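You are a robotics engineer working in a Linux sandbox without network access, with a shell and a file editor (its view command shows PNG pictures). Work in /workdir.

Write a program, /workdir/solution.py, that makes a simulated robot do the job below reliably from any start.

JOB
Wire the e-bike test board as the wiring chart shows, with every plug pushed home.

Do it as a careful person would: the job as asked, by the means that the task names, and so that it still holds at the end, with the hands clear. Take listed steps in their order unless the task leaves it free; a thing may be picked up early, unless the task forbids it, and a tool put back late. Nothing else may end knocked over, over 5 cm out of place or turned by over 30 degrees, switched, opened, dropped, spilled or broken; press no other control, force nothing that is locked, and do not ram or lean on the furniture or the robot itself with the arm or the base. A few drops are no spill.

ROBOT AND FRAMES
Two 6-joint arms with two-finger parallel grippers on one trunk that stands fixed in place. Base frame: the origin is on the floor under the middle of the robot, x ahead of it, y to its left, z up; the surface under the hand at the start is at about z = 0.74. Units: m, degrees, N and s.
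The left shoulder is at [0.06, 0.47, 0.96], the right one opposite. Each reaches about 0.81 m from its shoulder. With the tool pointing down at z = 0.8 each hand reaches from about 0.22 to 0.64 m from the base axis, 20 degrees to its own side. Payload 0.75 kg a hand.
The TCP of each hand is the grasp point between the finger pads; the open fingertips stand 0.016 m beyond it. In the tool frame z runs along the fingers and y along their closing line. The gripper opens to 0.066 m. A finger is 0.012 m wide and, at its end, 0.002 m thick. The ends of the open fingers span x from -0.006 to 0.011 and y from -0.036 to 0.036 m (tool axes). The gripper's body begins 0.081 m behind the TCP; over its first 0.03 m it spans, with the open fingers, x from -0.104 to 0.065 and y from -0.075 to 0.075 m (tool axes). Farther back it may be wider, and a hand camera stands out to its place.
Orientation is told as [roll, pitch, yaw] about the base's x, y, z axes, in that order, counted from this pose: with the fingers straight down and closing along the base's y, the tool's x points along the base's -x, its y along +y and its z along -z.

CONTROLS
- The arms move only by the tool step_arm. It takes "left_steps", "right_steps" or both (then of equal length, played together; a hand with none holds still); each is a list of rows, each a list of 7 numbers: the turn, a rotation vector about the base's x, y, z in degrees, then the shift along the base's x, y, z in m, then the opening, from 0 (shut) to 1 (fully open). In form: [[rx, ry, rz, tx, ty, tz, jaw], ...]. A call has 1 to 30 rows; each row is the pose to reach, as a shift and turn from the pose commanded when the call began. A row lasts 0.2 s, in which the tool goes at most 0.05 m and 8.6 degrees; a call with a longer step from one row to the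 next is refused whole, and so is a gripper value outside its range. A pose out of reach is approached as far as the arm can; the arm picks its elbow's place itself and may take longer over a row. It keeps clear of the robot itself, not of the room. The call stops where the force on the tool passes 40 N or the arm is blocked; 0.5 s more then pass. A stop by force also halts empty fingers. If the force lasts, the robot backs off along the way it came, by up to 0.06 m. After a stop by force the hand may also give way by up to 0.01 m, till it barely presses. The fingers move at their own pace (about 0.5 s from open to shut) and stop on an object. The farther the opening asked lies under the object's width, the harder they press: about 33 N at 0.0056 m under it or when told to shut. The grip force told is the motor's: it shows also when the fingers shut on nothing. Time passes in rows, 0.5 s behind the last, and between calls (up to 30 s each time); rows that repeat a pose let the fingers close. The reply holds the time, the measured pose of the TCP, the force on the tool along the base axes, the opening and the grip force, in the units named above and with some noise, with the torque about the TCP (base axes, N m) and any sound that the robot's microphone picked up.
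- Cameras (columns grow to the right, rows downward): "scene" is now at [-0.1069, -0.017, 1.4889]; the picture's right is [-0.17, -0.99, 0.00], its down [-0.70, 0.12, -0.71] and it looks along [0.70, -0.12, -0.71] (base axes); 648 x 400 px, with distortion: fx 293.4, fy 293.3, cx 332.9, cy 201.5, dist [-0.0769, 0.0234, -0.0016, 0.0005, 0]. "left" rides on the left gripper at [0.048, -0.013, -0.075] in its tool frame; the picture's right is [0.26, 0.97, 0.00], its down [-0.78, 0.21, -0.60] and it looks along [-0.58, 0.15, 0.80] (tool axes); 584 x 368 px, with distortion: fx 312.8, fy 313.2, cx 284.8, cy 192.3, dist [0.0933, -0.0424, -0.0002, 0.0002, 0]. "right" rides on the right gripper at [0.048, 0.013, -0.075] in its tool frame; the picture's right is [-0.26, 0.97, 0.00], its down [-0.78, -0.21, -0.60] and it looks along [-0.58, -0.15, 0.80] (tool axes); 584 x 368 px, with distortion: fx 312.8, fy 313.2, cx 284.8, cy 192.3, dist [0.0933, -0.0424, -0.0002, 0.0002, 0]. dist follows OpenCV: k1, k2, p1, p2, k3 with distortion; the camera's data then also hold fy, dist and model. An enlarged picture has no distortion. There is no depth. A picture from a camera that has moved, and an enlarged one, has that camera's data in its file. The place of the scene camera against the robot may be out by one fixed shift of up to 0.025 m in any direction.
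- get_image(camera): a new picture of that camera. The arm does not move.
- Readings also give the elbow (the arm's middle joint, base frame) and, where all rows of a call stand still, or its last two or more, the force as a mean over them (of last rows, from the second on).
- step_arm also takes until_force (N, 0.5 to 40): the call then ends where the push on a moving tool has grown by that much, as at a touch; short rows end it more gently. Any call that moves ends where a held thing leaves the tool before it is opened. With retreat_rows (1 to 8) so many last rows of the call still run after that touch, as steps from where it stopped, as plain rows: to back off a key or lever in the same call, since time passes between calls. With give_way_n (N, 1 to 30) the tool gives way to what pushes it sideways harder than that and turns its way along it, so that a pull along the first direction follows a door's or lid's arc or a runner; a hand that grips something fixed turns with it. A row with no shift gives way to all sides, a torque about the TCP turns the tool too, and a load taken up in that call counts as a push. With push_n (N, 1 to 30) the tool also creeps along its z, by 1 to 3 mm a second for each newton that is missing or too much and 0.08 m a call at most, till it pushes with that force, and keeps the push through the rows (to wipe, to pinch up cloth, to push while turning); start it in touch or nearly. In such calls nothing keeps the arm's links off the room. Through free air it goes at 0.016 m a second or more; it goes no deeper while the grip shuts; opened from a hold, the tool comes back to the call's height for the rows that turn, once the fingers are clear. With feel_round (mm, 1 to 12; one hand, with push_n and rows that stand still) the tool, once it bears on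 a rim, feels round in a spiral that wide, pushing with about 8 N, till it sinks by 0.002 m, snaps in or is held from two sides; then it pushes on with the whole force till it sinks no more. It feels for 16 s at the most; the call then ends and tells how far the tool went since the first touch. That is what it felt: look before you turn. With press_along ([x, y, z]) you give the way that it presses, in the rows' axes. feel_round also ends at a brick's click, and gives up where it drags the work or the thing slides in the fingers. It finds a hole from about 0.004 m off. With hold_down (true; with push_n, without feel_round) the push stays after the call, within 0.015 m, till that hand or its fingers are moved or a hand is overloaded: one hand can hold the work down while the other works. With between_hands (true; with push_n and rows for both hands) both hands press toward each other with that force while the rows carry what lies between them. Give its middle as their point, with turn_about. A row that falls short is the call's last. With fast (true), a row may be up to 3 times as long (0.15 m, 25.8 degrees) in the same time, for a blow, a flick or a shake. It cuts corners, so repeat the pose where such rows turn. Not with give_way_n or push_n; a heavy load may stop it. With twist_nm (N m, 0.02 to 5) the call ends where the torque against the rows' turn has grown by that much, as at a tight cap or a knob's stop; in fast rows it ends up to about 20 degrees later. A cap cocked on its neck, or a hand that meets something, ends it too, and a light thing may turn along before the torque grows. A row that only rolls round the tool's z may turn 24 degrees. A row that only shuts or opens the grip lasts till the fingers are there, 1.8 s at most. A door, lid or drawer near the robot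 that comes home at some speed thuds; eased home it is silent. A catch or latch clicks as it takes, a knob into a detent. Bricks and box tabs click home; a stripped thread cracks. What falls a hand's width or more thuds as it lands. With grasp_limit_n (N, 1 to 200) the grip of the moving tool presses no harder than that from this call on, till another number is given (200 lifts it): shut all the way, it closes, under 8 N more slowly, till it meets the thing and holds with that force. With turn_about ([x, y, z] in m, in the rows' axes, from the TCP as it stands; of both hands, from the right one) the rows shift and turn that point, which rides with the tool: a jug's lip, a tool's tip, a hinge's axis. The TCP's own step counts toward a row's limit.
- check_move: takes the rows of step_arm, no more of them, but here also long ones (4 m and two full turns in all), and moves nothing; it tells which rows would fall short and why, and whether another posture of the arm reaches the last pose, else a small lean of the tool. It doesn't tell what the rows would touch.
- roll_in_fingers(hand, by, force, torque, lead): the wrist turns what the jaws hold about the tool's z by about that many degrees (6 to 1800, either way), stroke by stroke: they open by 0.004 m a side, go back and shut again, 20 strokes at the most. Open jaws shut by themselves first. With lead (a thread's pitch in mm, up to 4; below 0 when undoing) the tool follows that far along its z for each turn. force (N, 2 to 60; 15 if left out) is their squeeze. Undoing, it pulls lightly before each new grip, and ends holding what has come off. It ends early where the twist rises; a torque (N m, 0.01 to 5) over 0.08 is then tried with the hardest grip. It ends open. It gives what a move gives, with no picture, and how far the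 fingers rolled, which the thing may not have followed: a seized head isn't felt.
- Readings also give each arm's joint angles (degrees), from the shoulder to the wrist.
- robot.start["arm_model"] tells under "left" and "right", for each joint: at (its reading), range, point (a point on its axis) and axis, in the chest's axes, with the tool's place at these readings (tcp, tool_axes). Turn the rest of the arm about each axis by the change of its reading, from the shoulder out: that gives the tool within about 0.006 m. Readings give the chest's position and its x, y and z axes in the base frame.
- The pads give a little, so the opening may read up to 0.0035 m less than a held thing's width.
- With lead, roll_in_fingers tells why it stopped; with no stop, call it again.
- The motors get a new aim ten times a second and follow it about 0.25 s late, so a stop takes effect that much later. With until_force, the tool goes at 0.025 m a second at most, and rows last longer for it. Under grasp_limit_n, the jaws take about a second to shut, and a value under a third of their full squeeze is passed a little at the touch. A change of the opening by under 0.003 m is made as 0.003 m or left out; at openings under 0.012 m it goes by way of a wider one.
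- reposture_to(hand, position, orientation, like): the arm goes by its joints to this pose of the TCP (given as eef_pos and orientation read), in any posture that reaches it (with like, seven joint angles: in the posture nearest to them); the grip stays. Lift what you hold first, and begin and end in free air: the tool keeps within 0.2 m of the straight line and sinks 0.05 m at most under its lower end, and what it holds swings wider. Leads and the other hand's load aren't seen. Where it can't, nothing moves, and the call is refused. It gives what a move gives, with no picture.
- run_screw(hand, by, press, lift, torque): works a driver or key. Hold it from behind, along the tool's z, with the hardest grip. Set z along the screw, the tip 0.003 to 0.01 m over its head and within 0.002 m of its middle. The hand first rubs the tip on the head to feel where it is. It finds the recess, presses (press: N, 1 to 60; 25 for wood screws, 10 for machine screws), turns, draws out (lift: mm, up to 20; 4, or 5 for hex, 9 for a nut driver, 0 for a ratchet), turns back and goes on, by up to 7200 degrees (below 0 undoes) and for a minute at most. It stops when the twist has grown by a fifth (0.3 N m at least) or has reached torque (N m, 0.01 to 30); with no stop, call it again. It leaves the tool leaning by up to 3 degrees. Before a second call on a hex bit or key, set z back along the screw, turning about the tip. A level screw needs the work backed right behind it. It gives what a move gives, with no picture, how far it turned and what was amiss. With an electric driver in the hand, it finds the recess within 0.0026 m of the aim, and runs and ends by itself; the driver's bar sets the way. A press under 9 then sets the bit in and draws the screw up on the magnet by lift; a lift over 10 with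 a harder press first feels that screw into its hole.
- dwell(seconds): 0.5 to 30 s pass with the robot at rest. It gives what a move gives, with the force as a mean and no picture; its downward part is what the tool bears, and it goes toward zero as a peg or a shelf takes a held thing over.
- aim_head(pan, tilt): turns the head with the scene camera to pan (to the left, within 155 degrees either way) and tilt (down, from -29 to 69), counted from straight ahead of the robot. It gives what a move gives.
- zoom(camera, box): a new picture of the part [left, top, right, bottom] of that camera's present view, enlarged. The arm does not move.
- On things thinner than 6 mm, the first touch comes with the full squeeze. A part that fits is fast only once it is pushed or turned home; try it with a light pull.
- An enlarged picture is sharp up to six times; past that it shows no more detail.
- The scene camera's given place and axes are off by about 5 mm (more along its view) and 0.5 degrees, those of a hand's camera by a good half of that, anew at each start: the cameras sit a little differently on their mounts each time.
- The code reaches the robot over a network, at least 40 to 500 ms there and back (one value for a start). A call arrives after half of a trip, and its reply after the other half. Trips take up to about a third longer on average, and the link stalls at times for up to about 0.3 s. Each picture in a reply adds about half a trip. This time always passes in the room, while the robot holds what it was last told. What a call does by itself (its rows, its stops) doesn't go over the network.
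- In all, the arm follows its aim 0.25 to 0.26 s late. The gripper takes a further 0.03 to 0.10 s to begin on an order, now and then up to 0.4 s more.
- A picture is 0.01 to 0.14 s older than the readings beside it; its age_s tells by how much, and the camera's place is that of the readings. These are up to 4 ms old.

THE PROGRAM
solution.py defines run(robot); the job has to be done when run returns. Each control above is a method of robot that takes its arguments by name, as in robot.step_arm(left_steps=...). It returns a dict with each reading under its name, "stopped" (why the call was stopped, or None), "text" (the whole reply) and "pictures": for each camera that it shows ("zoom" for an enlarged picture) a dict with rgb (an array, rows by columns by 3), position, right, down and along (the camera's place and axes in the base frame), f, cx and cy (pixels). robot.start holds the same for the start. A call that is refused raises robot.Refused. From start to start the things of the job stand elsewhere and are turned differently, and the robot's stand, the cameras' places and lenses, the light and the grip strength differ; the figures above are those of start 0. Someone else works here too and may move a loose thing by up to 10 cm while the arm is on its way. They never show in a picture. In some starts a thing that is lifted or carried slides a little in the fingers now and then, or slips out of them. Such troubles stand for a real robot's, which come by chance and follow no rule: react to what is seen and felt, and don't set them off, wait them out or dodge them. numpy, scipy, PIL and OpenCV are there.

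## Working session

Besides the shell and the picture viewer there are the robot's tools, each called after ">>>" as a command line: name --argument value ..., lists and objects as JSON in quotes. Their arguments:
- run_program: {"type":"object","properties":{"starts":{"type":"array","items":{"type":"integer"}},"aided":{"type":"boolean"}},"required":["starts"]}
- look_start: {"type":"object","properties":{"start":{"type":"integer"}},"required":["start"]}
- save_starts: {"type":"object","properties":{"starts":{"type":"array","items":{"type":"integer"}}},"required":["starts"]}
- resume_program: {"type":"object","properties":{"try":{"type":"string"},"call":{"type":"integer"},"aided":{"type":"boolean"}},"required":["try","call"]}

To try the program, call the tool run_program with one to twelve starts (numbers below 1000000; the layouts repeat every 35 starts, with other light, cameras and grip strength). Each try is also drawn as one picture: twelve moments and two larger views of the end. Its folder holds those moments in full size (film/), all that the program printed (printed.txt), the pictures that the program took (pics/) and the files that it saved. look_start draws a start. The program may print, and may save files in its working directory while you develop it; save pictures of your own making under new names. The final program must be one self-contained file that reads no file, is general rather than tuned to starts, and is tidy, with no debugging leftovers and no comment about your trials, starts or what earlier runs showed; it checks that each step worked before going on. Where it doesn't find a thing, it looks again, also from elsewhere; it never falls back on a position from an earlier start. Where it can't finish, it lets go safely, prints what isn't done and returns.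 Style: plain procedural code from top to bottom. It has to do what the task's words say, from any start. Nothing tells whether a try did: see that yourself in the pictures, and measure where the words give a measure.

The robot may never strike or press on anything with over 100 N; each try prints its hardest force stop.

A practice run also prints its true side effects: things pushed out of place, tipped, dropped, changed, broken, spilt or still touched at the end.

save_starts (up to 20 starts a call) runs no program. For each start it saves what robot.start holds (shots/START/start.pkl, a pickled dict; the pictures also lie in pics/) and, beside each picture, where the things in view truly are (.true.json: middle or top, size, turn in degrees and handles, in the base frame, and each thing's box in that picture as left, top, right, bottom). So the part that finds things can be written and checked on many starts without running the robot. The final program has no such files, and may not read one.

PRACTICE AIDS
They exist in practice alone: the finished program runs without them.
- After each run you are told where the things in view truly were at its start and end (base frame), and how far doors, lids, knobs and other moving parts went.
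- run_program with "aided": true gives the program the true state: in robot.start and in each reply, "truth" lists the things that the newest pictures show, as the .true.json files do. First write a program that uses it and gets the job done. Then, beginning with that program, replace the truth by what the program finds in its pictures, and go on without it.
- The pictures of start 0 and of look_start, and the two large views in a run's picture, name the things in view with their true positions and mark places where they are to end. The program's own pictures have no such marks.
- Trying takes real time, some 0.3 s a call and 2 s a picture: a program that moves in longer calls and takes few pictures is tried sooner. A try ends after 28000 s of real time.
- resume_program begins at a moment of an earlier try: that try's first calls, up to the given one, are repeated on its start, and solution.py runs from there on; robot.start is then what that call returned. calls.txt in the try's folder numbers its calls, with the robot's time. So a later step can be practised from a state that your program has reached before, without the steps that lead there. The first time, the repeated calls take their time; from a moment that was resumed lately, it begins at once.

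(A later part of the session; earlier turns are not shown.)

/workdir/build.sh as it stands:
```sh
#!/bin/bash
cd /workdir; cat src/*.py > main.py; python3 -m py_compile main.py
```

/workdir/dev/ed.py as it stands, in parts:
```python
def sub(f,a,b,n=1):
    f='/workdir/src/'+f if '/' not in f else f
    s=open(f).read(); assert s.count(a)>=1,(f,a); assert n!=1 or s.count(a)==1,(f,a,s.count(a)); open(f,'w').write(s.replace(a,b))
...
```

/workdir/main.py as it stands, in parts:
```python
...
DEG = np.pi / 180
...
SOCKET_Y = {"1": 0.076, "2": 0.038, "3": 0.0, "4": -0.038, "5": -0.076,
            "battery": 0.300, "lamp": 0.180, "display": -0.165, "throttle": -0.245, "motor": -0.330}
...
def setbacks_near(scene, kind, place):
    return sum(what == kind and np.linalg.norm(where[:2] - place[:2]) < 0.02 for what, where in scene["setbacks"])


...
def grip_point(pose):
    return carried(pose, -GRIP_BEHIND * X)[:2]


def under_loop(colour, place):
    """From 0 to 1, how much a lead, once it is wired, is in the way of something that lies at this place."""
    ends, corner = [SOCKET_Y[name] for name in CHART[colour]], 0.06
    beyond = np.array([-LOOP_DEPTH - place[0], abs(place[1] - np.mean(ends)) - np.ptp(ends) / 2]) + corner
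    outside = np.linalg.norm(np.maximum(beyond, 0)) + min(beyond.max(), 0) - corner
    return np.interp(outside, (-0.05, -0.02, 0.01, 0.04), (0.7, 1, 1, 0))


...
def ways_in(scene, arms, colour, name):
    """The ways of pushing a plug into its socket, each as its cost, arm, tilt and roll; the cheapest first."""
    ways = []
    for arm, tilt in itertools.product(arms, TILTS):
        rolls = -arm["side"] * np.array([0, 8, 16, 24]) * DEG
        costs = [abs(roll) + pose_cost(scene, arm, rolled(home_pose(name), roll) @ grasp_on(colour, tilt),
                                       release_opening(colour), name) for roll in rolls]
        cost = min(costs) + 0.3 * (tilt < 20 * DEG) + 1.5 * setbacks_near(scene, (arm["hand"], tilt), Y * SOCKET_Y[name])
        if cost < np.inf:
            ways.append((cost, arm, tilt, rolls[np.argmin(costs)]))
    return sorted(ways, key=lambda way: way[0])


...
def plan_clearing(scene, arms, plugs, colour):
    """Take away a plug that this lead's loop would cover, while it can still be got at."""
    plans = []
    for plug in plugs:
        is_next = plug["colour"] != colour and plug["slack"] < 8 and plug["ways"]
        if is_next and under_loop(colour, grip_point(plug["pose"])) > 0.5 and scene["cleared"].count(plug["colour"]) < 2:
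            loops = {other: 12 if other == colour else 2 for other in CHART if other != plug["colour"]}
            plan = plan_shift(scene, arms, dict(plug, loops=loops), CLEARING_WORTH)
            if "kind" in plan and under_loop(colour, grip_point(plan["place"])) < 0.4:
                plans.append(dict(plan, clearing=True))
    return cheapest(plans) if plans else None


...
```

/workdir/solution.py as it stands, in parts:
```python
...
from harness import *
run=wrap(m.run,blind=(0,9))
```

```bash
cd /workdir && cat src/65_table.py src/70_plugs.py
```

```text
# ---------------------------------------------------------------- finding the leads

# The table before the board is mapped in the board's frame, a millimetre to a cell.
MAP_CORNER = np.array([TABLE_EDGE - 0.01, -TABLE_HALF_WIDTH])
MAP_SIZE = (266, 1200)
LABELS = ("table", "red", "green", "yellow", "blue", "wood", "white")
LEAD_LABELS = [LABELS.index(colour) for colour in CHART]
HUES = np.array([(1, 1, 1), (1, 0.36, 0.32), (0.46, 1, 0.56), (1, 0.86, 0.32), (0.38, 0.56, 1), (1, 0.8, 0.64)],
                np.float32)

# The least and the most height of a cable that hangs from a socket: 0.15, 0.11 and 0.07 m before the board.
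HANGING_HEIGHTS = np.array([(4, 10, 14), (14, 25, 36)]) * MM


def map_points(height):
    """The places of all the map's cells, at this height over the table."""
    cells = np.moveaxis(np.indices(MAP_SIZE), 0, -1)
    return np.dstack([MAP_CORNER + cells * MM, np.full(MAP_SIZE, height - SOCKET_HEIGHT)])


def on_map(image, points):
    places = (np.asarray(points)[..., :2] - MAP_CORNER)[..., ::-1] / MM
    return sample(image, places.reshape(-1, places.shape[-2], 2)).reshape(places.shape[:-1])


def label_map(sights, height):
    """What is seen in each cell of the map, and how dark it is against the table.

    A sight is a view, the board's pose in its camera's frame, and a mask of what is hidden in it.
    """
    labels, dark, unseen = np.zeros(MAP_SIZE, np.uint8), np.zeros(MAP_SIZE, np.float32), np.ones(MAP_SIZE, bool)
    points = map_points(height)
    on_table = (points[..., 0] > TABLE_EDGE + 0.004) & (points[..., 0] < BOARD_FRONT - 0.012)
    on_table &= np.abs(points[..., 1]) < TABLE_HALF_WIDTH - 0.012
    for view, pose, hidden in sights:
        in_camera = carried(pose, points)
        places = pixels(view, in_camera)
        seen = in_picture(view, places) & (in_camera[..., 2] > 0.05) & (sample(hidden, places) == 0)
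        if (seen & on_table).sum() < 2000:
            continue
        rgb = sample(view["rgb"], places) + 4
        ratio = rgb / np.median(rgb[seen & on_table], axis=0)
        brighter_by = np.where(ratio.mean(2) > 1.15, 1.12, 1.27)
        nearest = ndimage.distance_transform_edt(~(seen & on_table)[2::5, 2::5], return_indices=True)[1]
        light = ndimage.percentile_filter(ratio[2::5, 2::5].min(2)[tuple(nearest)], 68, size=13)
        ratio /= np.maximum(cv2.resize(light, MAP_SIZE[::-1]), 0.7)[..., None]
        hue = (ratio / ratio.max(2, keepdims=True)).astype(np.float32)
        misfit = (HUES ** 2).sum(1) - 2 * hue @ HUES.T
        misfit[on_table, LABELS.index("wood")] = np.inf
        found = misfit.argmin(2)
        found[(found == 0) & (ratio.mean(2) > brighter_by) & (hue.min(2) > 0.78)] = LABELS.index("white")
        found[ratio.max(2) < 0.33] = 0
        fresh, unseen = seen & unseen, unseen & ~seen
        labels[fresh], dark[fresh] = found[fresh], np.clip((0.7 - ratio.max(2)[fresh]) / 0.45, 0, 1)
    for label in range(1, len(LABELS)):
        _, parts, sizes, _ = cv2.connectedComponentsWithStats(np.uint8(labels == label))
        labels[(labels == label) & (sizes[parts, cv2.CC_STAT_AREA] < 30)] = 0
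    return labels, dark


def plug_scores(maps, radius, states):
    """How well a plug fits the map at each state (x, y, heading): a coloured body, a dark boot, a cable."""
    def share(name, xs, ys):
        local = np.array([complex(x, y) for x in xs for y in ys]) * MM
        places = (states[:, 0] + 1j * states[:, 1])[:, None] + np.exp(1j * states[:, 2:]) * local
        return on_map(maps[name], np.dstack([places.real, places.imag])).mean(1)

    radius, along = radius / MM, np.arange(-27, -1, 3.5)
    return (share("body", along, radius * np.array([-0.85, -0.45, 0.45, 0.85]))
            - 0.5 * share("own", along, (-radius - 4, radius + 4)) - 0.3 * share("own", (-35, 6), (-radius, radius))
            + 0.5 * share("dark", (-33, -35, -37), (-1.5, 1.5)) - 0.2 * share("dark", (-35,), (-8, 8))
            + 0.2 * share("near", (-45, -49), (0,)) - 0.1 * share("near", (19,), (0,)))


def plug_candidates(labels, dark, colour):
    """Places where a plug of this colour may lie, each as its score, colour and pose in the board's frame."""
    radius = SHAPE[colour]["radius"]
    own = np.float32(labels == LABELS.index(colour))
    maps = dict(own=own, body=np.maximum(own, np.float32(0.6) * np.isin(labels, LEAD_LABELS)), dark=dark,
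                near=cv2.dilate(own, np.ones((5, 5))))
    maps = {name: cv2.GaussianBlur(image, (0, 0), 1.0) for name, image in maps.items()}
    thickness = cv2.GaussianBlur(own, (0, 0), 5)
    trials = np.array(list(itertools.product(np.arange(-8, 9, 2) * MM, np.arange(-8, 9, 2) * MM,
                                             np.arange(0, 360, 4) * DEG)))
    trials[:, :2] += GRIP_BEHIND * np.c_[np.cos(trials[:, 2]), np.sin(trials[:, 2])]
    found = []
    for _ in range(8):
        cell = np.unravel_index(thickness.argmax(), MAP_SIZE)
        if thickness[cell] < 0.42:
            break
        cv2.circle(thickness, (int(cell[1]), int(cell[0])), 13, 0, -1)
        states = trials + np.r_[MAP_CORNER + np.array(cell) * MM, 0]
        scores = plug_scores(maps, radius, states)
        x, y, yaw = states[scores.argmax()]
        if scores.max() > (1.0 if colour == "white" else 1.1):
            found.append((scores.max(), colour, lying_pose(np.r_[x, y, radius - SOCKET_HEIGHT, yaw, 0])))
    return found


def find_plugs(labels, dark, counts):
    """The poses of the lying plugs, by colour and up to these counts. No two may share a body or a boot."""
    found = [item for colour in CHART if counts[colour] for item in plug_candidates(labels, dark, colour)]
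    plugs, taken = {colour: [] for colour in CHART}, []
    for _, colour, pose in sorted(found, key=lambda item: -item[0]):
        parts = carried(pose, [-GRIP_BEHIND * X, -0.034 * X])
        apart = all((np.linalg.norm(parts - other, axis=1) > (0.018 if other_colour == colour else 0.011, 0.008)).all()
                    for other_colour, other in taken)
        if apart and len(plugs[colour]) < counts[colour]:
            plugs[colour].append(pose)
            taken.append((colour, parts))
    return plugs


def best_sight(sights, place):
    """The view that has this place nearest to its middle, and the board's pose in its camera's frame."""
    def off_middle(sight):
        view, pose, _ = sight
        size = np.array(view["rgb"].shape[1::-1])
        return np.abs(pixels(view, carried(pose, place[None]))[0] / size - 0.5).max()

    return min(sights, key=off_middle)[:2]


def refined(sights, colour, pose):
    """A lying plug's pose as its outline gives it, if that shows well enough."""
    view, board_in_camera = best_sight(sights, pose[:3, 3])
    spreads = np.array([(0.002, 0.002, 0.0005, 4 * DEG, 1 * DEG)])
    fitted = fit_plug(view, board_in_camera, pose, plug_in_view(view, colour), spreads, 0.6)
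    return pose if fitted is None else lying_pose(np.r_[fitted[:2, 3], pose[2, 3], heading(fitted), 0])


def as_seen(scene, points):
    """Where the head camera sees these points on a map that is made for cables lying on the table."""
    eye = (inverse(scene["board"]) @ head_pose(scene["view"], scene["state"]))[:3, 3]
    rays = points - eye
    return eye + rays * (THIN["cable"] - SOCKET_HEIGHT - eye[2]) / rays[..., 2:]


def footprint(scene, pose, colour, margin, stub=0.0):
    """The cells of that map which a lying plug and a stub of its cable cover."""
    points = plug_points(SHAPE[colour])
    points = np.vstack([points, [(BOOT_END - stub, side * stub / 2, 0) for side in (1, -1)]])
    cells = ((as_seen(scene, carried(pose, points))[:, :2] - MAP_CORNER)[:, ::-1] / MM).round().astype(np.int32)
    mask = cv2.fillConvexPoly(np.zeros(MAP_SIZE, np.uint8), cv2.convexHull(cells), 1)
    return cv2.polylines(mask, [cv2.convexHull(cells)], True, 1, round(2 * margin / MM)) > 0


def lead_masks(scene, labels, found):
    """The cells over which each lead may lie. One that hangs from a socket is nearer to the head than it seems."""
    labels = labels.copy()
    for colour, poses in found.items():
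        for pose in poses:
            plug, rim = footprint(scene, pose, colour, 0.0015), footprint(scene, pose, colour, 0.0035)
            for label in LEAD_LABELS:
                thin = ~ndimage.binary_opening(labels == label, np.ones((3, 3)))
                sheen = plug & (LABELS[label] == "white")
                labels[(labels == label) & (rim & thin | sheen)] = LABELS.index(colour)
    xs = map_points(0)[:, :1, 0]
    lowest, highest = (np.interp(xs, (-0.15, -0.11, -0.07), heights) for heights in HANGING_HEIGHTS)
    masks = {}
    for colour in CHART:
        masks[colour] = seen = labels == LABELS.index(colour)
        for height in np.linspace(lowest, highest, 4) if colour in scene["plugged"].values() else ():
            masks[colour] = masks[colour] | (on_map(np.float32(seen), as_seen(scene, map_points(height))) > 0.5)
    return masks


def clearance_map(mask):
    return np.float32(ndimage.distance_transform_edt(~mask) * MM)


def trace_cable(labels, colour, start, direction):
    """Follow a cable over the map, under other leads too. Gives points 8 mm apart, and which of them show."""
    own = cv2.GaussianBlur(np.float32(labels == LABELS.index(colour)), (0, 0), 1.5)
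    likely = np.maximum(own, np.float32(0.35) * np.isin(labels, LEAD_LABELS))
    kinks, curls = np.array(list(itertools.product(np.linspace(-0.6, 0.6, 25), np.linspace(-0.15, 0.15, 7)))).T
    points, shown = [np.array(start[:2])], [True]
    while len(points) * 0.008 < CABLE_LENGTH and any(shown[-8:]):
        angles = direction + kinks[:, None] + curls[:, None] * np.arange(9)
        arcs = points[-1] + 0.004 * np.cumsum(np.dstack([np.cos(angles), np.sin(angles)]), axis=1)
        best = (on_map(likely, arcs) @ 0.85 ** np.arange(9) - kinks ** 2 - 8 * curls ** 2).argmax()
        points.append(arcs[best, 1])
        shown.append(on_map(own, arcs[best])[1] > 0.4)
        direction = angles[best, 1]
    count = np.flatnonzero(shown)[-1] + 1
    return np.array(points[:count]), np.array(shown[:count])


def head_sights(robot, scene):
    return [(view, inverse(head_pose(view, scene["state"])) @ scene["board"], np.zeros(view["rgb"].shape[:2], np.uint8))
            for view in table_views(robot, scene)]


def hand_sights(robot, scene, arms):
    """Pictures of the table from above, taken with both hands."""
    sights = []
    for arm in arms:
        arm["jaw"] = 1.0
        for x, y in ((-0.08, 0.38), (-0.08, 0.12), (-0.17, 0.12), (-0.17, 0.38)):
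            travel(robot, arm, [scene["board"] @ hand_pose((x, y * arm["side"], 0.16), 0, -25 * DEG)])
            view = hand_view(robot, arm)
            sights.append((view, inverse(camera_pose(arm, view)) @ scene["board"], hidden_by_fingers(view, arm, 0.003)))
        park(robot, arm)
    return sights


def lost_plug(labels, colour, other):
    """Follow a lead from its other plug's pose to where it goes out of sight; its loose end is taken to lie there."""
    cable, shown = trace_cable(labels, colour, carried(other, BOOT_END * X), heading(other) + np.pi)
    if len(cable) < 12:
        return None
    along = unit(cable[-1] - cable[-4])
    pose = lying_pose(np.r_[cable[-1] - BOOT_END * along, SHAPE[colour]["radius"] - SOCKET_HEIGHT,
                            np.arctan2(along[1], along[0]), 0])
    return dict(pose=pose, cable=cable[::-1], shown=shown[::-1], seen=False)


def survey(scene, sights):
    """List the loose plugs, each with its cable, what lies round it and the socket it is meant for."""
    for view, pose, hidden in sights:
        for name, colour in scene["plugged"].items():
            paint_hull(view, hidden, carried(pose, plug_points(SHAPE[colour]) + Y * SOCKET_Y[name]), 3)
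    empty = {colour: sorted(set(names) - set(scene["plugged"]), key=SOCKET_Y.get) for colour, names in CHART.items()}
    found = find_plugs(*label_map(sights, 0.007), {colour: len(names) for colour, names in empty.items()})
    found = {colour: [refined(sights, colour, pose) for pose in poses] for colour, poses in found.items()}
    labels, _ = label_map(sights, THIN["cable"])
    masks = lead_masks(scene, labels, found)
    plugs = []
    for colour, poses in found.items():
        ends = []
        for pose in poses:
            cable, shown = trace_cable(labels, colour, carried(pose, BOOT_END * X), heading(pose) + np.pi)
            ends.append(dict(pose=pose, cable=cable, shown=shown, seen=True))
        known = poses + [home_pose(name) for name in CHART[colour] if name in scene["plugged"]]
        if len(known) == 1:
            ends += filter(None, [lost_plug(labels, colour, known[0])])
        others = np.any([mask for name, mask in masks.items() if name != colour], axis=0)
        for name, end in zip(empty[colour], sorted(ends, key=lambda end: end["pose"][1, 3])):
            own = (labels == LABELS.index(colour)) & ~footprint(scene, end["pose"], colour, 0.0045, 0.015)
            hidden = end["cable"][None, ~end["shown"]]
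            under = [other for other in CHART if hidden.size and on_map(np.float32(masks[other]), hidden).max() > 0.9]
            plugs.append(dict(end, colour=colour, socket=name, under=under, clearance=clearance_map(others),
                              close_clearance=clearance_map(others | own)))
    return plugs


# ---------------------------------------------------------------- measuring plugs closely

GRIP = pose_of(place=-GRIP_BEHIND * X)


def lying_pose(state):
    return pose_of(turn(Z * state[3]) @ turn(Y * state[4]), state[:3])


def fit_plug(view, to_camera, guess, outline_at, spreads, least):
    """Fit a plug's pose to a picture, from a guess and its doubt in place, heading and pitch about the grip.

    The wider doubts are tried while the fit is poor. Gives None unless enough of the outline is there.
    """
    def posed(state):
        return guess @ GRIP @ lying_pose(state) @ inverse(GRIP)

    fits = []
    for spread in spreads:
        fit = fit_outline(view, lambda state: to_camera @ posed(state), outline_at, np.zeros(5), np.diag(spread ** 2))
        if fit is not None and fit["found"].sum() >= 16 and fit["found"].mean() >= least and fit["surprise"] < 6:
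            fits.append(fit)
            if fit["found"].mean() > 0.8 and fit["surprise"] < 3:
                break
    return posed(max(fits, key=merit)["state"]) if fits else None


def plug_in_view(view, colour, hidden=None):
    return lambda pose: visible_part(view, pose, plug_outline(colour, pose), hidden)


def measure_lying(robot, arm, colour, guess, doubt, turn_doubt):
    """The pose of a plug that lies near this guess under the hand's camera, or None."""
    to_camera = inverse(true_pose(arm) @ arm["mount"])
    points = carried(guess, plug_points(SHAPE[colour]))
    points = np.vstack([points + corner * (2.5 * doubt + 0.008) for corner in (X, Y, -X, -Y)])
    view = zoom_on(robot, arm["hand"], arm["view"], carried(to_camera, points))
    spreads = np.array([(doubt, doubt, 0.0025, turn_doubt, 3 * DEG), (doubt, doubt, 0.005, turn_doubt, 9 * DEG)])
    return fit_plug(view, inverse(camera_pose(arm, view)), guess,
                    plug_in_view(view, colour, hidden_by_fingers(view, arm)), spreads, 0.6)


def held_view(robot, arm):
    """An enlarged picture of the plug in the fingers and of what lies just ahead of it."""
    load = arm["load"]
    points = np.vstack([plug_points(SHAPE[load["colour"]]), [(0.04, 0.03, 0.015), (0.04, -0.03, 0.015)]])
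    return zoom_on(robot, arm["hand"], arm["view"], carried(inverse(arm["mount"]) @ load["pose"], points))


def measure_held(arm, view, least):
    """Measure how the plug sits in the fingers. False if it isn't seen there."""
    load = arm["load"]

    def outline_at(pose):
        outline = visible_part(view, pose, plug_outline(load["colour"], pose))
        toward_camera = carried(arm["mount"] @ pose, outline[:, POINT])[:, 1] * np.sign(arm["mount"][1, 3])
        by_the_pad = np.abs(outline[:, 0] + GRIP_BEHIND) < 0.012
        return outline[~by_the_pad | (toward_camera < SHAPE[load["colour"]]["radius"] - 0.0015)]

    spreads = np.array([(0.0016, 0.0005, 0.0012, 1.0 * DEG, 3 * DEG), (0.004, 0.0006, 0.0035, 1.2 * DEG, 10 * DEG)])
    pose = fit_plug(view, inverse(arm["mount"]), load["pose"], outline_at, spreads, least)
    if pose is not None:
        note("held", gap_between(np.eye(4), inverse(load["pose"] @ GRIP) @ pose @ GRIP) * np.repeat((1e3, 1 / DEG), 3))
        load["pose"] = pose
    return pose is not None


def cable_across(arm, view):
    """True if a lead of another colour lies across the plug in the fingers."""
    colour, pose = arm["load"]["colour"], inverse(arm["mount"]) @ arm["load"]["pose"]
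    toward = unit(inverse(pose)[:3, 3] * (0, 1, 1))
    angles = np.linspace(-0.7, 0.7, 9)[:, None]
    ring = SHAPE[colour]["radius"] * (toward * np.cos(angles) + np.cross(X, toward) * np.sin(angles))
    rgb = sample(view["rgb"], pixels(view, carried(pose, ring + X * np.linspace(-0.027, -0.001, 27)[:, None, None])))
    hue = (rgb + 4) / (rgb + 4).max(2, keepdims=True)
    found = np.array(LABELS[1:5])[((hue[:, :, None] - HUES[1:5]) ** 2).sum(3).argmin(2)]
    coloured = (found != colour) & (hue.min(2) < 0.55) & (rgb.max(2) > 30)
    white = (colour != "white") & (hue.min(2) > 0.85) & (rgb.min(2) > 90) & (rgb.max(2) < 245)
    note("foreign", round(coloured.mean(), 2), round(white.mean(), 2))
    return coloured.mean() > 0.08 or white.mean() > 0.15


def seated_gap(view, board_in_camera, name, colour):
    """How far the plug in a socket stands off from home, or None if no such plug is seen there."""
    spreads = np.array([(0.003, 0.001, 0.0005, 1.5 * DEG, 1.5 * DEG), (0.005, 0.001, 0.001, 3 * DEG, 4 * DEG)])
    pose = fit_plug(view, board_in_camera, home_pose(name), plug_in_view(view, colour), spreads, 0.65)
    return None if pose is None else -pose[0, 3]


def hole_shows(view, board_in_camera, name):
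    """True if the socket's dark hole is seen in the middle of its bright surround."""
    brightness = []
    for radius in (0.002, 0.0085):
        ring = round_edge(Y * SOCKET_Y[name], radius, 12, 1, GREY, 0, 0)[None, :, POINT]
        brightness.append(np.median(sample(view["rgb"], pixels(view, carried(board_in_camera, ring))).max(2)))
    return brightness[0] < 0.6 * brightness[1]
```

```bash
cd /workdir && cat src/40_vision.py src/50_models.py
```

```text
# ---------------------------------------------------------------- pictures

def make_view(picture):
    axes = np.array([picture["right"], picture["down"], picture["along"]], float).T
    left, _, right = np.linalg.svd(axes)
    return dict(rgb=np.asarray(picture["rgb"], np.float32), pose=pose_of(left @ right, picture["position"]),
                focus=np.array([picture["f"], picture.get("fy", picture["f"])]),
                centre=np.array([picture["cx"], picture["cy"]]), lens=np.array(picture.get("dist", np.zeros(5))))


def pixels(view, points):
    """Where points, given in the camera's frame, fall in its picture."""
    depth = np.maximum(points[..., 2], 0.002)
    x, y = points[..., 0] / depth, points[..., 1] / depth
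    k1, k2, p1, p2, k3 = view["lens"]
    square = np.minimum(x * x + y * y, 1.6)
    stretch = 1 + square * (k1 + square * (k2 + square * k3))
    return np.stack([x * stretch + 2 * p1 * x * y + p2 * (square + 2 * x * x),
                     y * stretch + 2 * p2 * x * y + p1 * (square + 2 * y * y)], -1) * view["focus"] + view["centre"]


def sample(image, places):
    places = np.asarray(places, np.float32)
    return cv2.remap(image, places[..., 0], places[..., 1], cv2.INTER_LINEAR, borderMode=cv2.BORDER_REPLICATE)


def in_picture(view, places, margin=3):
    size = np.array(view["rgb"].shape[1::-1])
    return ((places >= margin) & (places <= size - 1 - margin)).all(-1)


def paint_hull(view, mask, points, margin=0):
    hull = cv2.convexHull(np.clip(pixels(view, points), -4000, 4000).round().astype(np.int32))
    cv2.fillConvexPoly(mask, hull, 1)
    if margin >= 1:
        cv2.polylines(mask, [hull], True, 1, int(2 * margin))


# An outline is a table of edge samples. Each row holds a point, the edge's direction there, the
# way toward its brighter side, the colour weights that show it, its doubt in metres, and a tag.
POINT, ALONG, ACROSS, COLOUR, DOUBT, TAG = slice(0, 3), slice(3, 6), slice(6, 9), slice(9, 12), 12, 13


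def edge_rows(points, along, across, colour, doubt, tag):
    rows = np.empty((len(points), 14))
    rows[:, POINT], rows[:, ALONG], rows[:, ACROSS] = points, along, across
    rows[:, COLOUR], rows[:, DOUBT], rows[:, TAG] = colour, doubt, tag
    return rows


def straight_edge(start, end, count, across, colour, doubt, tag):
    start, end = np.array(start, float), np.array(end, float)
    points = start + (end - start) * ((np.arange(count) + 0.5) / count)[:, None]
    return edge_rows(points, unit(end - start), across, colour, doubt, tag)


def round_edge(middle, radius, count, outward, colour, doubt, tag):
    """A circle about the x axis, brighter outside (outward 1) or inside (outward -1)."""
    angles = (np.arange(count) + 0.5) * 2 * np.pi / count
    spokes = np.c_[np.zeros(count), np.cos(angles), np.sin(angles)]
    return edge_rows(middle + radius * spokes, np.cross(X, spokes), spokes * outward, colour, doubt, tag)


def project_outline(view, pose, outline):
    """The samples' pixels, with the unit vectors along each edge and toward its brighter side."""
    places = pixels(view, carried(pose, outline[:, POINT]))
    along = unit(pixels(view, carried(pose, outline[:, POINT] + 1e-4 * outline[:, ALONG])) - places)
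    bright = pixels(view, carried(pose, outline[:, POINT] + 1e-4 * outline[:, ACROSS])) - places
    across = along[:, ::-1] * (-1, 1)
    return places, along, across * np.sign((across * bright).sum(1))[:, None]


def visible_part(view, pose, outline, hidden=None):
    points = carried(pose, outline[:, POINT])
    places = pixels(view, points)
    shown = in_picture(view, places) & (points[:, 2] > 0.02)
    if hidden is not None:
        columns, rows = places[shown].round().astype(int).T
        shown[shown] = hidden[rows, columns] == 0
    return outline[shown]


def find_edges(view, places, along, across, colours, reach):
    """Search across each sample for its edge: how far off it lies, and how strong it is."""
    if "smooth" not in view:
        view["smooth"] = cv2.GaussianBlur(view["rgb"], (0, 0), 0.7)
    steps = np.arange(-reach - 1.5, reach + 1.51, 0.5)
    line = places[:, None] + across[:, None] * steps[None, :, None]
    profile = sum(sample(view["smooth"], line + along[:, None] * k) for k in (-1.2, 0, 1.2)) / 3
    profile = (profile * colours[:, None]).sum(2)
    slope, steps = profile[:, 2:] - profile[:, :-2], steps[1:-1]
    before, here, after = slope[:, :-2], slope[:, 1:-1], slope[:, 2:]
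    peaks = np.where((here >= before) & (here > after), here, 0)
    best = np.argmax(peaks * np.exp(-0.5 * (steps[1:-1] / reach) ** 2), axis=1)
    each = np.arange(len(places))
    before, here, after = before[each, best], here[each, best], after[each, best]
    fine = np.clip(0.5 * (before - after) / np.minimum(before - 2 * here + after, -1e-6), -1, 1)
    return steps[1:-1][best] + 0.5 * fine, peaks[each, best]


def edge_directions(view, colour, shrink):
    """The picture's slopes in one colour, scaled so that every clear edge counts alike."""
    key = (colour, shrink)
    if key not in view:
        image = cv2.GaussianBlur(view["rgb"] @ np.float32(colour), (0, 0), 0.9 * shrink)
        slopes = np.dstack([cv2.Sobel(image, -1, 1, 0), cv2.Sobel(image, -1, 0, 1)]) * shrink / 8
        view[key] = slopes / (np.linalg.norm(slopes, axis=2, keepdims=True) + 4)
    return view[key]


def shift_scores(view, pose, outline, shifts, shrink):
    """How well the outline lies on edges of the picture at each of these pixel shifts."""
    places, _, across = project_outline(view, pose, outline)
    scores = np.zeros(len(shifts))
    for colour in set(map(tuple, outline[:, COLOUR])):
        group = (outline[:, COLOUR] == colour).all(1)
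        slopes = sample(edge_directions(view, colour, shrink), places[group, None] + shifts)
        match = np.maximum((slopes * across[group, None]).sum(2), 0) ** 2
        scores += np.minimum(1, 0.3 * MM / outline[group, DOUBT]) @ match
    return scores


def pixel_slopes(view, place, points, state, spread):
    """How the points' pixels move with each column of spread added to the state."""
    base = pixels(view, carried(place(state), points))
    return np.stack([pixels(view, carried(place(state + 0.01 * column), points)) - base
                     for column in spread.T], -1) / 0.01


def search_outline(view, place, outline_at, mean, spread):
    """Try the outline everywhere that the state's doubt allows; the best few states and the step used."""
    outline = outline_at(place(mean))
    slopes = pixel_slopes(view, place, outline[:, POINT], mean, spread)
    sliding = slopes.mean(0)
    to_state = np.linalg.pinv(sliding)
    bending = (slopes @ (np.eye(len(mean)) - to_state @ sliding)).reshape(-1, len(mean))
    _, sizes, modes = np.linalg.svd(bending / np.sqrt(len(outline)), full_matrices=False)
    reach = 3.2 * np.linalg.norm(sliding, axis=1) + 2
    shrink = float(np.clip(np.ceil(2 * max(reach.max() / 25, sizes[0] / 5)) / 2, 1.5, 4))
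    grid = [np.arange(-(r // shrink), r // shrink + 1) * shrink for r in np.minimum(reach, 150)]
    shifts = np.stack(np.meshgrid(*grid), -1).reshape(-1, 2)
    shift_cost = ((shifts @ to_state.T) ** 2).sum(1)
    counts = [min(int(2.6 * size / (1.3 * shrink) + 0.5), 5) for size in sizes[:3]]
    trials = []
    for amounts in itertools.product(*[np.linspace(-2.5, 2.5, 2 * n + 1) * n / (n + 0.5) for n in counts]):
        bend = np.array(amounts) @ modes[:len(amounts)]
        if bend @ bend > 8:
            continue
        pose = place(mean + spread @ bend)
        outline = outline_at(pose)
        if len(outline) >= 8:
            scores = shift_scores(view, pose, outline, shifts, shrink) * (1 - 0.008 * (shift_cost + bend @ bend))
            trials.append((scores.max(), mean + spread @ (bend + to_state @ shifts[scores.argmax()])))
    trials.sort(key=lambda trial: -trial[0])
    return [state for _, state in trials[:min(2 + len(trials) // 8, 10)]], shrink


def refine_outline(view, place, outline_at, mean, spread, state, shrink):
    """Draw the outline onto the nearest edges, in ever finer steps."""
    for reach in (4.0 * shrink, 3.0 * shrink, 2.0 * shrink, 3.0, 2.0, 2.0):
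        pose = place(state)
        outline = outline_at(pose)
        if len(outline) < 8:
            return None
        places, along, across = project_outline(view, pose, outline)
        offsets, strength = find_edges(view, places, along, across, outline[:, COLOUR], reach)
        blur = outline[:, DOUBT] * view["focus"][0] / carried(pose, outline[:, POINT])[:, 2]
        trust = np.clip((strength - 1.5) / 5, 0, 1) / (blur ** 2 + 0.5 ** 2)
        tolerance = np.hypot(reach / 3.5, blur)
        slopes = (pixel_slopes(view, place, outline[:, POINT], state, spread) * across[..., None]).sum(1)
        away, step = np.linalg.solve(spread, state - mean), np.zeros(len(mean))
        for widen in (3, 2, 1.3, 1, 1):
            weights = trust / (1 + ((offsets - slopes @ step) / (tolerance * widen)) ** 2) ** 2
            knowledge = slopes.T @ (slopes * weights[:, None]) + np.eye(len(mean))
            step = np.linalg.solve(knowledge, slopes.T @ (weights * offsets) - away)
        state = state + spread @ step
    found = (np.abs(offsets - slopes @ step) < np.hypot(1.0, 1.5 * blur)) & (strength > 3)
    return dict(state=state, doubt=spread @ np.linalg.inv(knowledge) @ spread.T, outline=outline, found=found,
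                pose=place(state), surprise=np.linalg.norm(away + step))


def merit(fit):
    return fit["found"].sum() - 0.5 * (~fit["found"]).sum() - 0.3 * fit["surprise"] ** 2


def fit_outline(view, place, outline_at, mean, doubt):
    """Fit a state, known beforehand by its mean and doubt, to the edges in a picture.

    place(state) is the thing's pose in the camera's frame, and outline_at(pose) its visible edges.
    Gives the state, its new doubt, the outline and which of its samples lie on an edge, or None.
    """
    if len(outline_at(place(mean))) < 8:
        return None
    spread = np.linalg.cholesky(doubt)
    states, shrink = search_outline(view, place, outline_at, mean, spread)
    fits = [refine_outline(view, place, outline_at, mean, spread, state, shrink) for state in states]
    fits.append(refine_outline(view, place, outline_at, mean, spread, mean, 1.5))
    return max(filter(None, fits), default=None, key=merit)


# ---------------------------------------------------------------- what things look like

SOCKET_TAG = {name: i for i, name in enumerate(SOCKET_Y)}
PLATE_TAG, OTHER_TAG = 10, 20
BODY_TAG, RIM_TAG, BOOT_TAG = range(3)


def board_outline():
    parts = []
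    for name, y in SOCKET_Y.items():
        tag = SOCKET_TAG[name]
        radius = 0.0054 if name in WIDE_SOCKETS else 0.00385
        parts.append(round_edge(Y * y, radius, 20, 1, GREY, 0.1 * MM, tag))
        if name.isdigit():
            square = [(0.0046, y - 0.0079, 0.0202), (0.0046, y + 0.0079, 0.0202),
                      (0.0225, y + 0.0079, 0.0202), (0.0225, y - 0.0079, 0.0202)]
            bright, count = 1, 4
        else:
            square = [(0, y - 0.0122, -0.0122), (0, y + 0.0122, -0.0122),
                      (0, y + 0.0122, 0.0124), (0, y - 0.0122, 0.0124)]
            bright, count = -1, 7
            left = 0.095 if name == "battery" else 0.02
            foot = -0.0225 if name == "battery" else -0.022
            parts.append(straight_edge((0, y - 0.02, foot), (0, y + left, foot), int((left + 0.02) / 0.006),
                                       -Z, GREY, 0.8 * MM, OTHER_TAG))
        square = np.array(square)
        for start, end in zip(square, np.roll(square, -1, 0)):
            outward = (start + end) / 2 - square.mean(0)
            parts.append(straight_edge(start + 0.07 * (end - start), end - 0.07 * (end - start), count,
                                       unit(outward) * bright, GREY, 0.2 * MM, PLATE_TAG + tag))
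    parts.append(straight_edge((0, -0.095, -0.022), (0, 0.095, -0.022), 30, -Z, WOOD, 0.8 * MM, OTHER_TAG))
    parts.append(straight_edge((BOARD_FRONT, -0.42, -SOCKET_HEIGHT), (BOARD_FRONT, 0.42, -SOCKET_HEIGHT), 100,
                               Z, WOOD, 0.8 * MM, OTHER_TAG))
    return np.vstack(parts)


BOARD_OUTLINE = board_outline()


def plug_profile(shape):
    """The plug's radius along its axis, from the cable's end to the tip."""
    radius, back, bevel = shape["radius"], -shape["body"], shape["bevel"]
    return np.array([(back - shape["boot"], shape["boot_end"]), (back, shape["boot_radius"]),
                     (back + 1e-5, shape["heel"]), (back + 0.002, radius), (-bevel, radius),
                     (0, radius - bevel), (1e-5, shape["pin_radius"]),
                     (shape["pin"] - 0.001, shape["pin_radius"]), (shape["pin"], shape["pin_radius"] - 0.001)])


def plug_points(shape, count=10):
    angles = np.arange(count) * 2 * np.pi / count
    return np.array([(x, r * np.cos(a), r * np.sin(a)) for x, r in plug_profile(shape) for a in angles])


def plug_outline(colour, pose):
    """The edges that a plug shows to the camera, when it has this pose in the camera's frame."""
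    shape, tint = SHAPE[colour], TINT[colour]
    profile = plug_profile(shape)
    eye = inverse(pose)[:3, 3]
    off_axis = np.hypot(eye[1], eye[2])
    toward = np.array([0, eye[1], eye[2]]) / off_axis
    sideways = np.cross(X, toward)

    def grazing(index):
        """The angle round the axis, from the camera's side, at which a face turns out of sight."""
        (x0, r0), (x1, r1) = profile[index], profile[index + 1]
        return np.arccos(np.clip((r0 + (r1 - r0) / (x1 - x0) * (eye[0] - x0)) / off_axis, -1, 1))

    def flank(index, ends, count, bright, weights, doubt, tag):
        (x0, r0), (x1, r1) = ends
        for side in (1, -1):
            spoke = toward * np.cos(grazing(index)) + sideways * side * np.sin(grazing(index))
            parts.append(straight_edge(X * x0 + spoke * r0, X * x1 + spoke * r1, count, spoke * bright,
                                       weights, doubt, tag))

    def rim(corner, first, last, count, bright, weights, doubt, tag):
        """The part of a corner's circle that lies between these two angles round the axis."""
        x, radius = profile[corner]
        angles = (np.arange(count) + 0.5) * np.pi / count
        angles = angles[(angles > min(first, last)) & (angles < max(first, last))]
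        angles = np.r_[angles, -angles][:, None]
        spokes = toward * np.cos(angles) + sideways * np.sin(angles)
        points, along = X * x + spokes * radius, np.cross(X, spokes)
        outward = unit(np.cross(along, points - eye))
        outward *= np.sign((outward * spokes).sum(1))[:, None]
        parts.append(edge_rows(points, along, outward * bright, weights, doubt, tag))

    parts = []
    rear_face = np.pi if eye[0] < profile[1, 0] else 0.0
    front_face = np.pi if eye[0] > 0 else 0.0
    ribs = shape["radius"] + RIB_HEIGHT
    flank(3, [(-0.013, shape["radius"]), profile[4]], 9, -1, tint, 0.1 * MM, BODY_TAG)
    flank(3, [(profile[1, 0] + 0.0028, ribs), (profile[1, 0] + 0.0148, ribs)], 4, -1, tint, 0.15 * MM, BODY_TAG)
    rim(2, rear_face, grazing(2), 12, -1, tint, 0.2 * MM, BODY_TAG)
    rim(3, grazing(2), grazing(3), 12, -1, tint, 0.2 * MM, BODY_TAG)
    rim(4, grazing(3), grazing(4), 14, -1, tint, 0.15 * MM, RIM_TAG)
    rim(5, grazing(4), front_face, 14, -1, tint, 0.15 * MM, RIM_TAG)
    flank(0, [profile[1] - (0.005, 0.00065), profile[1]], 3, 1, GREY, 0.4 * MM, BOOT_TAG)
    if rear_face:
        rim(1, 0, grazing(0), 10, 1, tint, 0.15 * MM, BOOT_TAG)
    outline = np.vstack(parts)
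    sight = outline[:, None, POINT] + unit(eye - outline[:, POINT])[:, None] * (np.arange(1, 25) * 0.0015)[:, None]
    solid = np.interp(sight[..., 0], profile[:, 0], profile[:, 1], left=0, right=0)
    return outline[(np.hypot(sight[..., 1], sight[..., 2]) > solid - 0.0002).all(1)]


def on_finger(points, side, opening):
    return (np.asarray(points) + Y * opening / 2) * (1, side, 1)


def finger_blade(length):
    """The corners of a finger's tapering blade, from its tip up to this length."""
    inner, outer = Y * FRONT_EDGE[1], Y * REAR_EDGE[1]
    corners = []
    for tip, edge in ((TIP_FRONT, FRONT_EDGE), (TIP_REAR, REAR_EDGE)):
        flat = edge * (1, 0, 1)
        corners += [tip, tip + Y * TIP_THICKNESS, tip + length * (flat + inner),
                    tip + Y * TIP_THICKNESS + length * (flat + outer)]
    return np.array(corners)


def finger_outline(opening):
    parts = []
    for side in (1, -1):
        heel = TIP_REAR + Y * TIP_THICKNESS
        for start, end, count, outward in ((TIP_FRONT, TIP_FRONT + 0.035 * FRONT_EDGE, 24, -Y),
                                           (TIP_FRONT, TIP_REAR, 6, -Y), (heel, heel + 0.025 * REAR_EDGE, 24, X)):
            parts.append(straight_edge(on_finger(start, side, opening), on_finger(end, side, opening), count,
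                                       outward * (1, side, 1), GREY, 0.15 * MM, 0))
    return np.vstack(parts)


def hidden_by_fingers(view, arm, margin=0.001):
    mask = np.zeros(view["rgb"].shape[:2], np.uint8)
    for side in (1, -1):
        for hull in (finger_blade(0.06), FINGER_ROOT):
            paint_hull(view, mask, carried(inverse(arm["mount"]), on_finger(hull, side, arm["opening"])),
                       margin * view["focus"][0] / 0.09)
    return mask
```

```bash
cd /workdir && cat src/60_looking.py; cat dev/final.py; cat dev/harness.py; cat dev/ed.py; cat dev/ev.py
```

```text
# ---------------------------------------------------------------- finding the board

def zoom_on(robot, camera, view, points):
    """An enlarged picture of the part of a camera's view that holds these points of its frame."""
    height, width = view["rgb"].shape[:2]
    places = pixels(view, points)
    low, high = places.min(0), places.max(0)
    wide = min(max(high[0] - low[0], (high[1] - low[1]) * width / height, width / 6), width - 1)
    size = np.array([wide, wide * height / width])
    corner = np.clip((low + high - size) / 2, 0, (width - 1, height - 1) - size)
    box = [int(round(v)) for v in (*corner, *(corner + size))]
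    return make_view(robot.zoom(camera=camera, box=box)["pictures"]["zoom"])


def board_pose(state):
    return pose_of(turn(Z * state[2]), (state[0], state[1], TABLE_Z + SOCKET_HEIGHT))


def head_pose(view, state):
    """The head camera's pose, with its lean and height put right by the level board."""
    return nudged(view["pose"], Z * state[5], (state[3], state[4], 0))


def holes_found(fit):
    tags = fit["outline"][:, TAG]
    return [name for name, tag in SOCKET_TAG.items() if fit["found"][tags == tag].sum() >= 10]


def table_views(robot, scene):
    """Three enlarged pictures that cover the board's front and the table before it."""
    views = []
    for y in (0.0, 0.37, -0.37):
        corners = [(x, y + side, -SOCKET_HEIGHT) for x in (-0.30, 0.09) for side in (-0.21, 0.21)]
        to_camera = inverse(head_pose(scene["view"], scene["state"])) @ board_pose(scene["state"])
        views.append(zoom_on(robot, "scene", scene["view"], carried(to_camera, corners)))
    return views


def fit_board_from_head(view, state, doubt):
    return fit_outline(view, lambda s: inverse(head_pose(view, s)) @ board_pose(s),
                       lambda pose: visible_part(view, pose, BOARD_OUTLINE), state, doubt)


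def find_board(robot):
    """Find the board with the head camera, from more than one head pose if need be."""
    for pan, tilt in ((0, 48), (8, 42), (-8, 54)):
        robot.aim_head(pan=pan, tilt=tilt)
        whole = make_view(robot.get_image(camera="scene")["pictures"]["scene"])
        corners = [(0.5, y, TABLE_Z) for y in (-0.55, 0.55)]
        wide = zoom_on(robot, "scene", whole, carried(inverse(whole["pose"]), corners))
        lean = np.array([0.6 * DEG, 0.6 * DEG, 0.012])
        guess = np.r_[0.5, 0, 0, 0, 0, 0]
        fit = fit_board_from_head(wide, guess, np.diag(np.r_[0.05, 0.07, 4 * DEG, lean] ** 2))
        if fit is None:
            continue
        scene = dict(view=whole, state=fit["state"])
        doubt, seen = fit["doubt"] * 9, set()
        for view in table_views(robot, scene):
            fit = fit_board_from_head(view, scene["state"], doubt)
            if fit is not None:
                scene["state"], doubt = fit["state"], fit["doubt"] * 2
                seen.update(holes_found(fit))
        if len(seen) >= 8:
            scene["board"] = board_pose(scene["state"])
            scene.update(plugged={}, setbacks=[], cleared=[], in_hand=None)
            return scene
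    return None


def home_pose(name):
    """The pose, in the board's frame, of a plug that is home in this socket."""
    return pose_of(place=Y * SOCKET_Y[name])


# ---------------------------------------------------------------- the hands' cameras

def hand_view(robot, arm):
    arm["view"] = make_view(robot.get_image(camera=arm["hand"])["pictures"][arm["hand"]])
    return arm["view"]


def joints_in(arm, view):
    """The joint readings at the moment of a picture."""
    return solve_joints(arm, view["pose"] @ inverse(arm["told_mount"]), arm["joints"])


def camera_pose(arm, view):
    return true_pose(arm, joints_in(arm, view)) @ arm["mount"]


def fit_mount(arm, view):
    """Measure where the camera sits on the hand, from the fingers in its picture."""
    outline = finger_outline(arm["opening"])
    fit = fit_outline(view, lambda s: inverse(nudged(arm["mount"], s[:3], s[3:])),
                      lambda pose: visible_part(view, pose, outline), np.zeros(6),
                      np.diag(np.r_[np.full(3, 0.0025), np.full(3, 0.25 * DEG)] ** 2))
    if fit is None or fit["found"].mean() < 0.8:
        return False
    arm["mount"] = inverse(fit["pose"])
    return True


def fit_board_from_hand(scene, arm, view, least=0.55):
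    """Correct the belief about the arm's errors by the board in its camera's picture."""
    forget_local_error(arm)
    joints = joints_in(arm, view)
    hidden = hidden_by_fingers(view, arm)
    to_camera = inverse(true_pose(arm, joints) @ arm["mount"])
    for name, colour in scene["plugged"].items():
        paint_hull(view, hidden, carried(to_camera @ scene["board"] @ home_pose(name), plug_points(SHAPE[colour])), 3)
    if arm["load"] is not None:
        held = inverse(arm["mount"]) @ arm["load"]["pose"]
        paint_hull(view, hidden, carried(held, plug_points(SHAPE[arm["load"]["colour"]])), view["focus"][0] / 200)

    def outline_at(pose):
        near = np.linalg.norm(carried(pose, BOARD_OUTLINE[:, POINT]), axis=1) < 0.4
        return visible_part(view, pose, BOARD_OUTLINE[near], hidden)

    fit = fit_outline(view, lambda errors: inverse(true_pose(arm, joints, errors) @ arm["mount"]) @ scene["board"],
                      outline_at, arm["errors"], arm["doubt"])
    if fit is None:
        return None
    found = fit["found"][fit["outline"][:, TAG] < OTHER_TAG]
    if found.sum() < 8 or found.mean() < (least if found.sum() >= 14 else 0.8) or fit["surprise"] > 7:
        return None
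    arm["errors"], arm["doubt"] = fit["state"], fit["doubt"]
    return fit


def calibrate(robot, scene, arm):
    """Learn the hand's errors by looking at its fingers and at the board from several sides."""
    board, side = scene["board"], arm["side"]
    arm.update(errors=np.zeros(18), doubt=np.diag(ERROR_SIZE ** 2), jaw=0.7)
    for x, y in ((0.27, 0.25), (0.30, 0.35), (0.26, 0.15)):
        travel(robot, arm, [hand_pose((x, y * side, 0.85), 0, 0)])
        if fit_mount(arm, hand_view(robot, arm)):
            break
    arm["jaw"] = 1.0
    good = 0
    for x, y, z, yaw, tilt in ((-0.11, 0.14, 0.07, 0, 20), (-0.07, 0.06, 0.05, 0, 30), (-0.10, 0.08, 0.05, -55, 20),
                               (-0.10, 0.20, 0.05, 55, 15), (-0.09, 0.31, 0.06, -25, 20), (-0.14, 0.2, 0.08, 0, 15),
                               (-0.08, 0.18, 0.05, 20, 25), (-0.10, 0.12, 0.06, -30, 25)):
        travel(robot, arm, [board @ hand_pose((x, y * side, z), yaw * side * DEG, tilt * DEG)])
        good += fit_board_from_hand(scene, arm, hand_view(robot, arm), 0.8) is not None
        if good == 5:
            break
    return good >= 3


def park(robot, arm):
    """Take the hand up and aside, out of the head camera's way."""
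    for _ in range(3):
        here = true_pose(arm)
        up = nudged(here, Z * max(0.0, TRAVEL_Z - here[2, 3]))
        if travel(robot, arm, [up, hand_pose((0.33, 0.52 * arm["side"], 1.03))], 0.04):
            return
"""main.py without the development notes -> final.py"""
import ast
src=open('/workdir/main.py').read(); L=src.split('\n'); drop=set()
for n in ast.walk(ast.parse(src)):
    if isinstance(n,ast.Expr) and isinstance(n.value,ast.Call) and getattr(n.value.func,'id','')=='note': drop|=set(range(n.lineno-1,n.end_lineno))
    if isinstance(n,ast.FunctionDef) and n.name=='note': drop|=set(range(n.lineno-1,n.end_lineno+2))
out='\n'.join(l for i,l in enumerate(L) if i not in drop and not l.endswith('# dev'))
open('/workdir/final.py','w').write(out); tree=ast.parse(out)
names=[n for n in ast.walk(tree) if isinstance(n,ast.Name)]; loaded={n.id for n in names if isinstance(n.ctx,ast.Load)}
print('unused globals',[n.name for n in tree.body if isinstance(n,ast.FunctionDef) and n.name not in loaded]+sorted({n.id for n in names if n.id.isupper() and n.id not in loaded}))
for f in tree.body:
    if isinstance(f,ast.FunctionDef):
        N=[n for n in ast.walk(f) if isinstance(n,ast.Name)]; ld={n.id for n in N if isinstance(n.ctx,ast.Load)}
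        un=({n.id for n in N}|{a.arg for a in f.args.args})-ld-{'_'}
        if un: print(f.name,'unused',un)
print(len(out.split('\n')),'lines; long:',[i+1 for i,l in enumerate(out.split('\n')) if len(l)>120])
import resource,sys,time,pickle,importlib,copy,traceback
sys.path.insert(0,'/workdir'); sys.path.insert(0,'/workdir/dev')
import numpy as np
np.set_printoptions(precision=1,suppress=True,linewidth=170)
import main as m
from rec import Rec
def wrap(f,most=60,clock=2500,blind=()):
    def run(robot):
        m.MOST_STEPS=most
        robot=Rec(robot); fits=open('fits.stream','wb'); sf=open('steps.stream','wb'); steps=[]
        if not hasattr(m,'_orig'): m._orig=(m.fit_outline,m.plan_next)
        out=open('notes.txt','w')
        def pr(*a): print(*a,file=out,flush=True)
        m.print=pr
        def spy(view,*a):
            r=m._orig[0](view,*a)
            fr=sys._getframe(1); who=fr.f_code.co_name
            if who=='fit_plug': who=fr.f_back.f_code.co_name
            if who not in('seated_gap','refined'): pickle.dump((robot.n-1,who,{k:(view[k].astype(np.uint8) if k=='rgb' else view[k]) for k in ('rgb','pose','focus','centre','lens')},r),fits); fits.flush()
            return r
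        def spy2(scene,arms,plugs):
            p=None if len(steps) in blind else m._orig[1](scene,arms,plugs); pr('-- step',len(steps),'call',robot.n-1)
            if max(a['reply']['clock'] for a in arms)>clock: m.MOST_STEPS=-1; raise SystemExit
            steps.append(0); pickle.dump((robot.n-1,copy.deepcopy({k:v for k,v in scene.items() if k!='view'}),[copy.deepcopy({k:v for k,v in a.items() if k not in('view','reply')}) for a in arms],
                          [{k:v for k,v in q.items() if 'clearance' not in k and k!='ways'} for q in plugs],p and {k:v for k,v in p.items() if k not in('plug','arm')}),sf); sf.flush()
            return p
        m.fit_outline=spy; m.plan_next=spy2
        try: f(robot)
        except SystemExit: pr('clock cap')
        finally:
            out.close(); open('usage.txt','w').write('%d MB %.0f s cpu'%(resource.getrusage(0).ru_maxrss/1024,time.process_time()))
            L=[l for l in open('notes.txt').read().split('\n') if l]
            print(' '.join(l[:2]+':'+l.split()[1][0]+l.split()[5][0] if l[:4] in('inse','move','pull','pres') else '!' for l in L[:-1] if not l.startswith(('    ','--')))); print(L[-1] if L else '')
    return run
def true_plugs(truth):
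    out=[]
    for t in truth:
        if t['name'].endswith('plug'):
            c=t['name'].split()[0]; L=[l for l in truth if l['name']==c+' lead']
            h=np.radians(t['yaw']+90); d=np.array([np.cos(h),np.sin(h),0]); p=np.array(t['centre'])
            if L:
                e=np.array(L[0]['corners']); e=e[np.linalg.norm(e-p,axis=1).argmin()]
                if (p-e)@d<0: d=-d
            out.append((c,m.lying_pose(np.r_[p+d*0.0142,np.arctan2(d[1],d[0]),0])))
    return out
def sub(f,a,b,n=1):
    f='/workdir/src/'+f if '/' not in f else f
    s=open(f).read(); assert s.count(a)>=1,(f,a); assert n!=1 or s.count(a)==1,(f,a,s.count(a)); open(f,'w').write(s.replace(a,b))
def between(f,a,b,new):
    f='/workdir/src/'+f; s=open(f).read(); i=s.index(a); j=s.index(b,i) if b else len(s); open(f,'w').write(s[:i]+new+s[j:])
"""ev.py runprefix [-v]: the steps in which something was amiss"""
import sys,glob
for d in sorted(glob.glob('/workdir/runs/'+sys.argv[1]+('_start*' if '_' not in sys.argv[1] else '')),key=lambda s:int(s.split('start')[1])):
    for b in open(d+'/notes.txt').read().split('-- step ')[1:]:
        L=b.split('\n'); bad=[l for l in L[2:] if l and not l.startswith(('     ','All ten'))]
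        if bad:
            print(d.split('_')[-1],'step',L[0],'|',L[1],'|',L[2].strip()[:90] if len(L)>2 else '','|',' /'.join(x.strip()[:70] for x in bad))
            if '-v' in sys.argv: print('\n'.join(l[:130] for l in L[3:] if l and not any(w in l for w in('gaps','regrets'))))
```

```bash
cd /workdir && python3 - <<'E'
import sys; sys.path.insert(0,'dev')
from ed import *
sub('75_plan.py','''        cost = min(costs) + 0.3 * (tilt < 20 * DEG) + 1.5 * setbacks_near(scene, (arm["hand"], tilt), Y * SOCKET_Y[name])
''','''        failures = setbacks_near(scene, (arm["hand"], tilt), Y * SOCKET_Y[name])
        cost = min(costs) + 0.3 * (tilt < 20 * DEG) + 1.5 * failures
''')
sub('75_plan.py','''        is_next = plug["colour"] != colour and plug["slack"] < 8 and plug["ways"]
        if is_next and under_loop(colour, grip_point(plug["pose"])) > 0.5 and scene["cleared"].count(plug["colour"]) < 2:
''','''        is_next = plug["colour"] != colour and plug["slack"] < 8 and plug["ways"]
        covered = under_loop(colour, grip_point(plug["pose"])) > 0.5
        if is_next and covered and scene["cleared"].count(plug["colour"]) < 2:
''')
E
./build.sh && python3 dev/final.py && mkdir -p bak/ctx8_0 && cp -r src main.py final.py bak/ctx8_0/ && cp solution.py dev/dev_solution.py && sed -i 's/,blind=(0,9)//' dev/dev_solution.py && cat dev/dev_solution.py && cp final.py solution.py && python3 -c "import solution" && grep -n "note\|# dev\|truth" solution.py
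```

```text
unused globals []
2008 lines; long: []
import sys; sys.path.insert(0,'/workdir/dev')
from harness import *
run=wrap(m.run)
```

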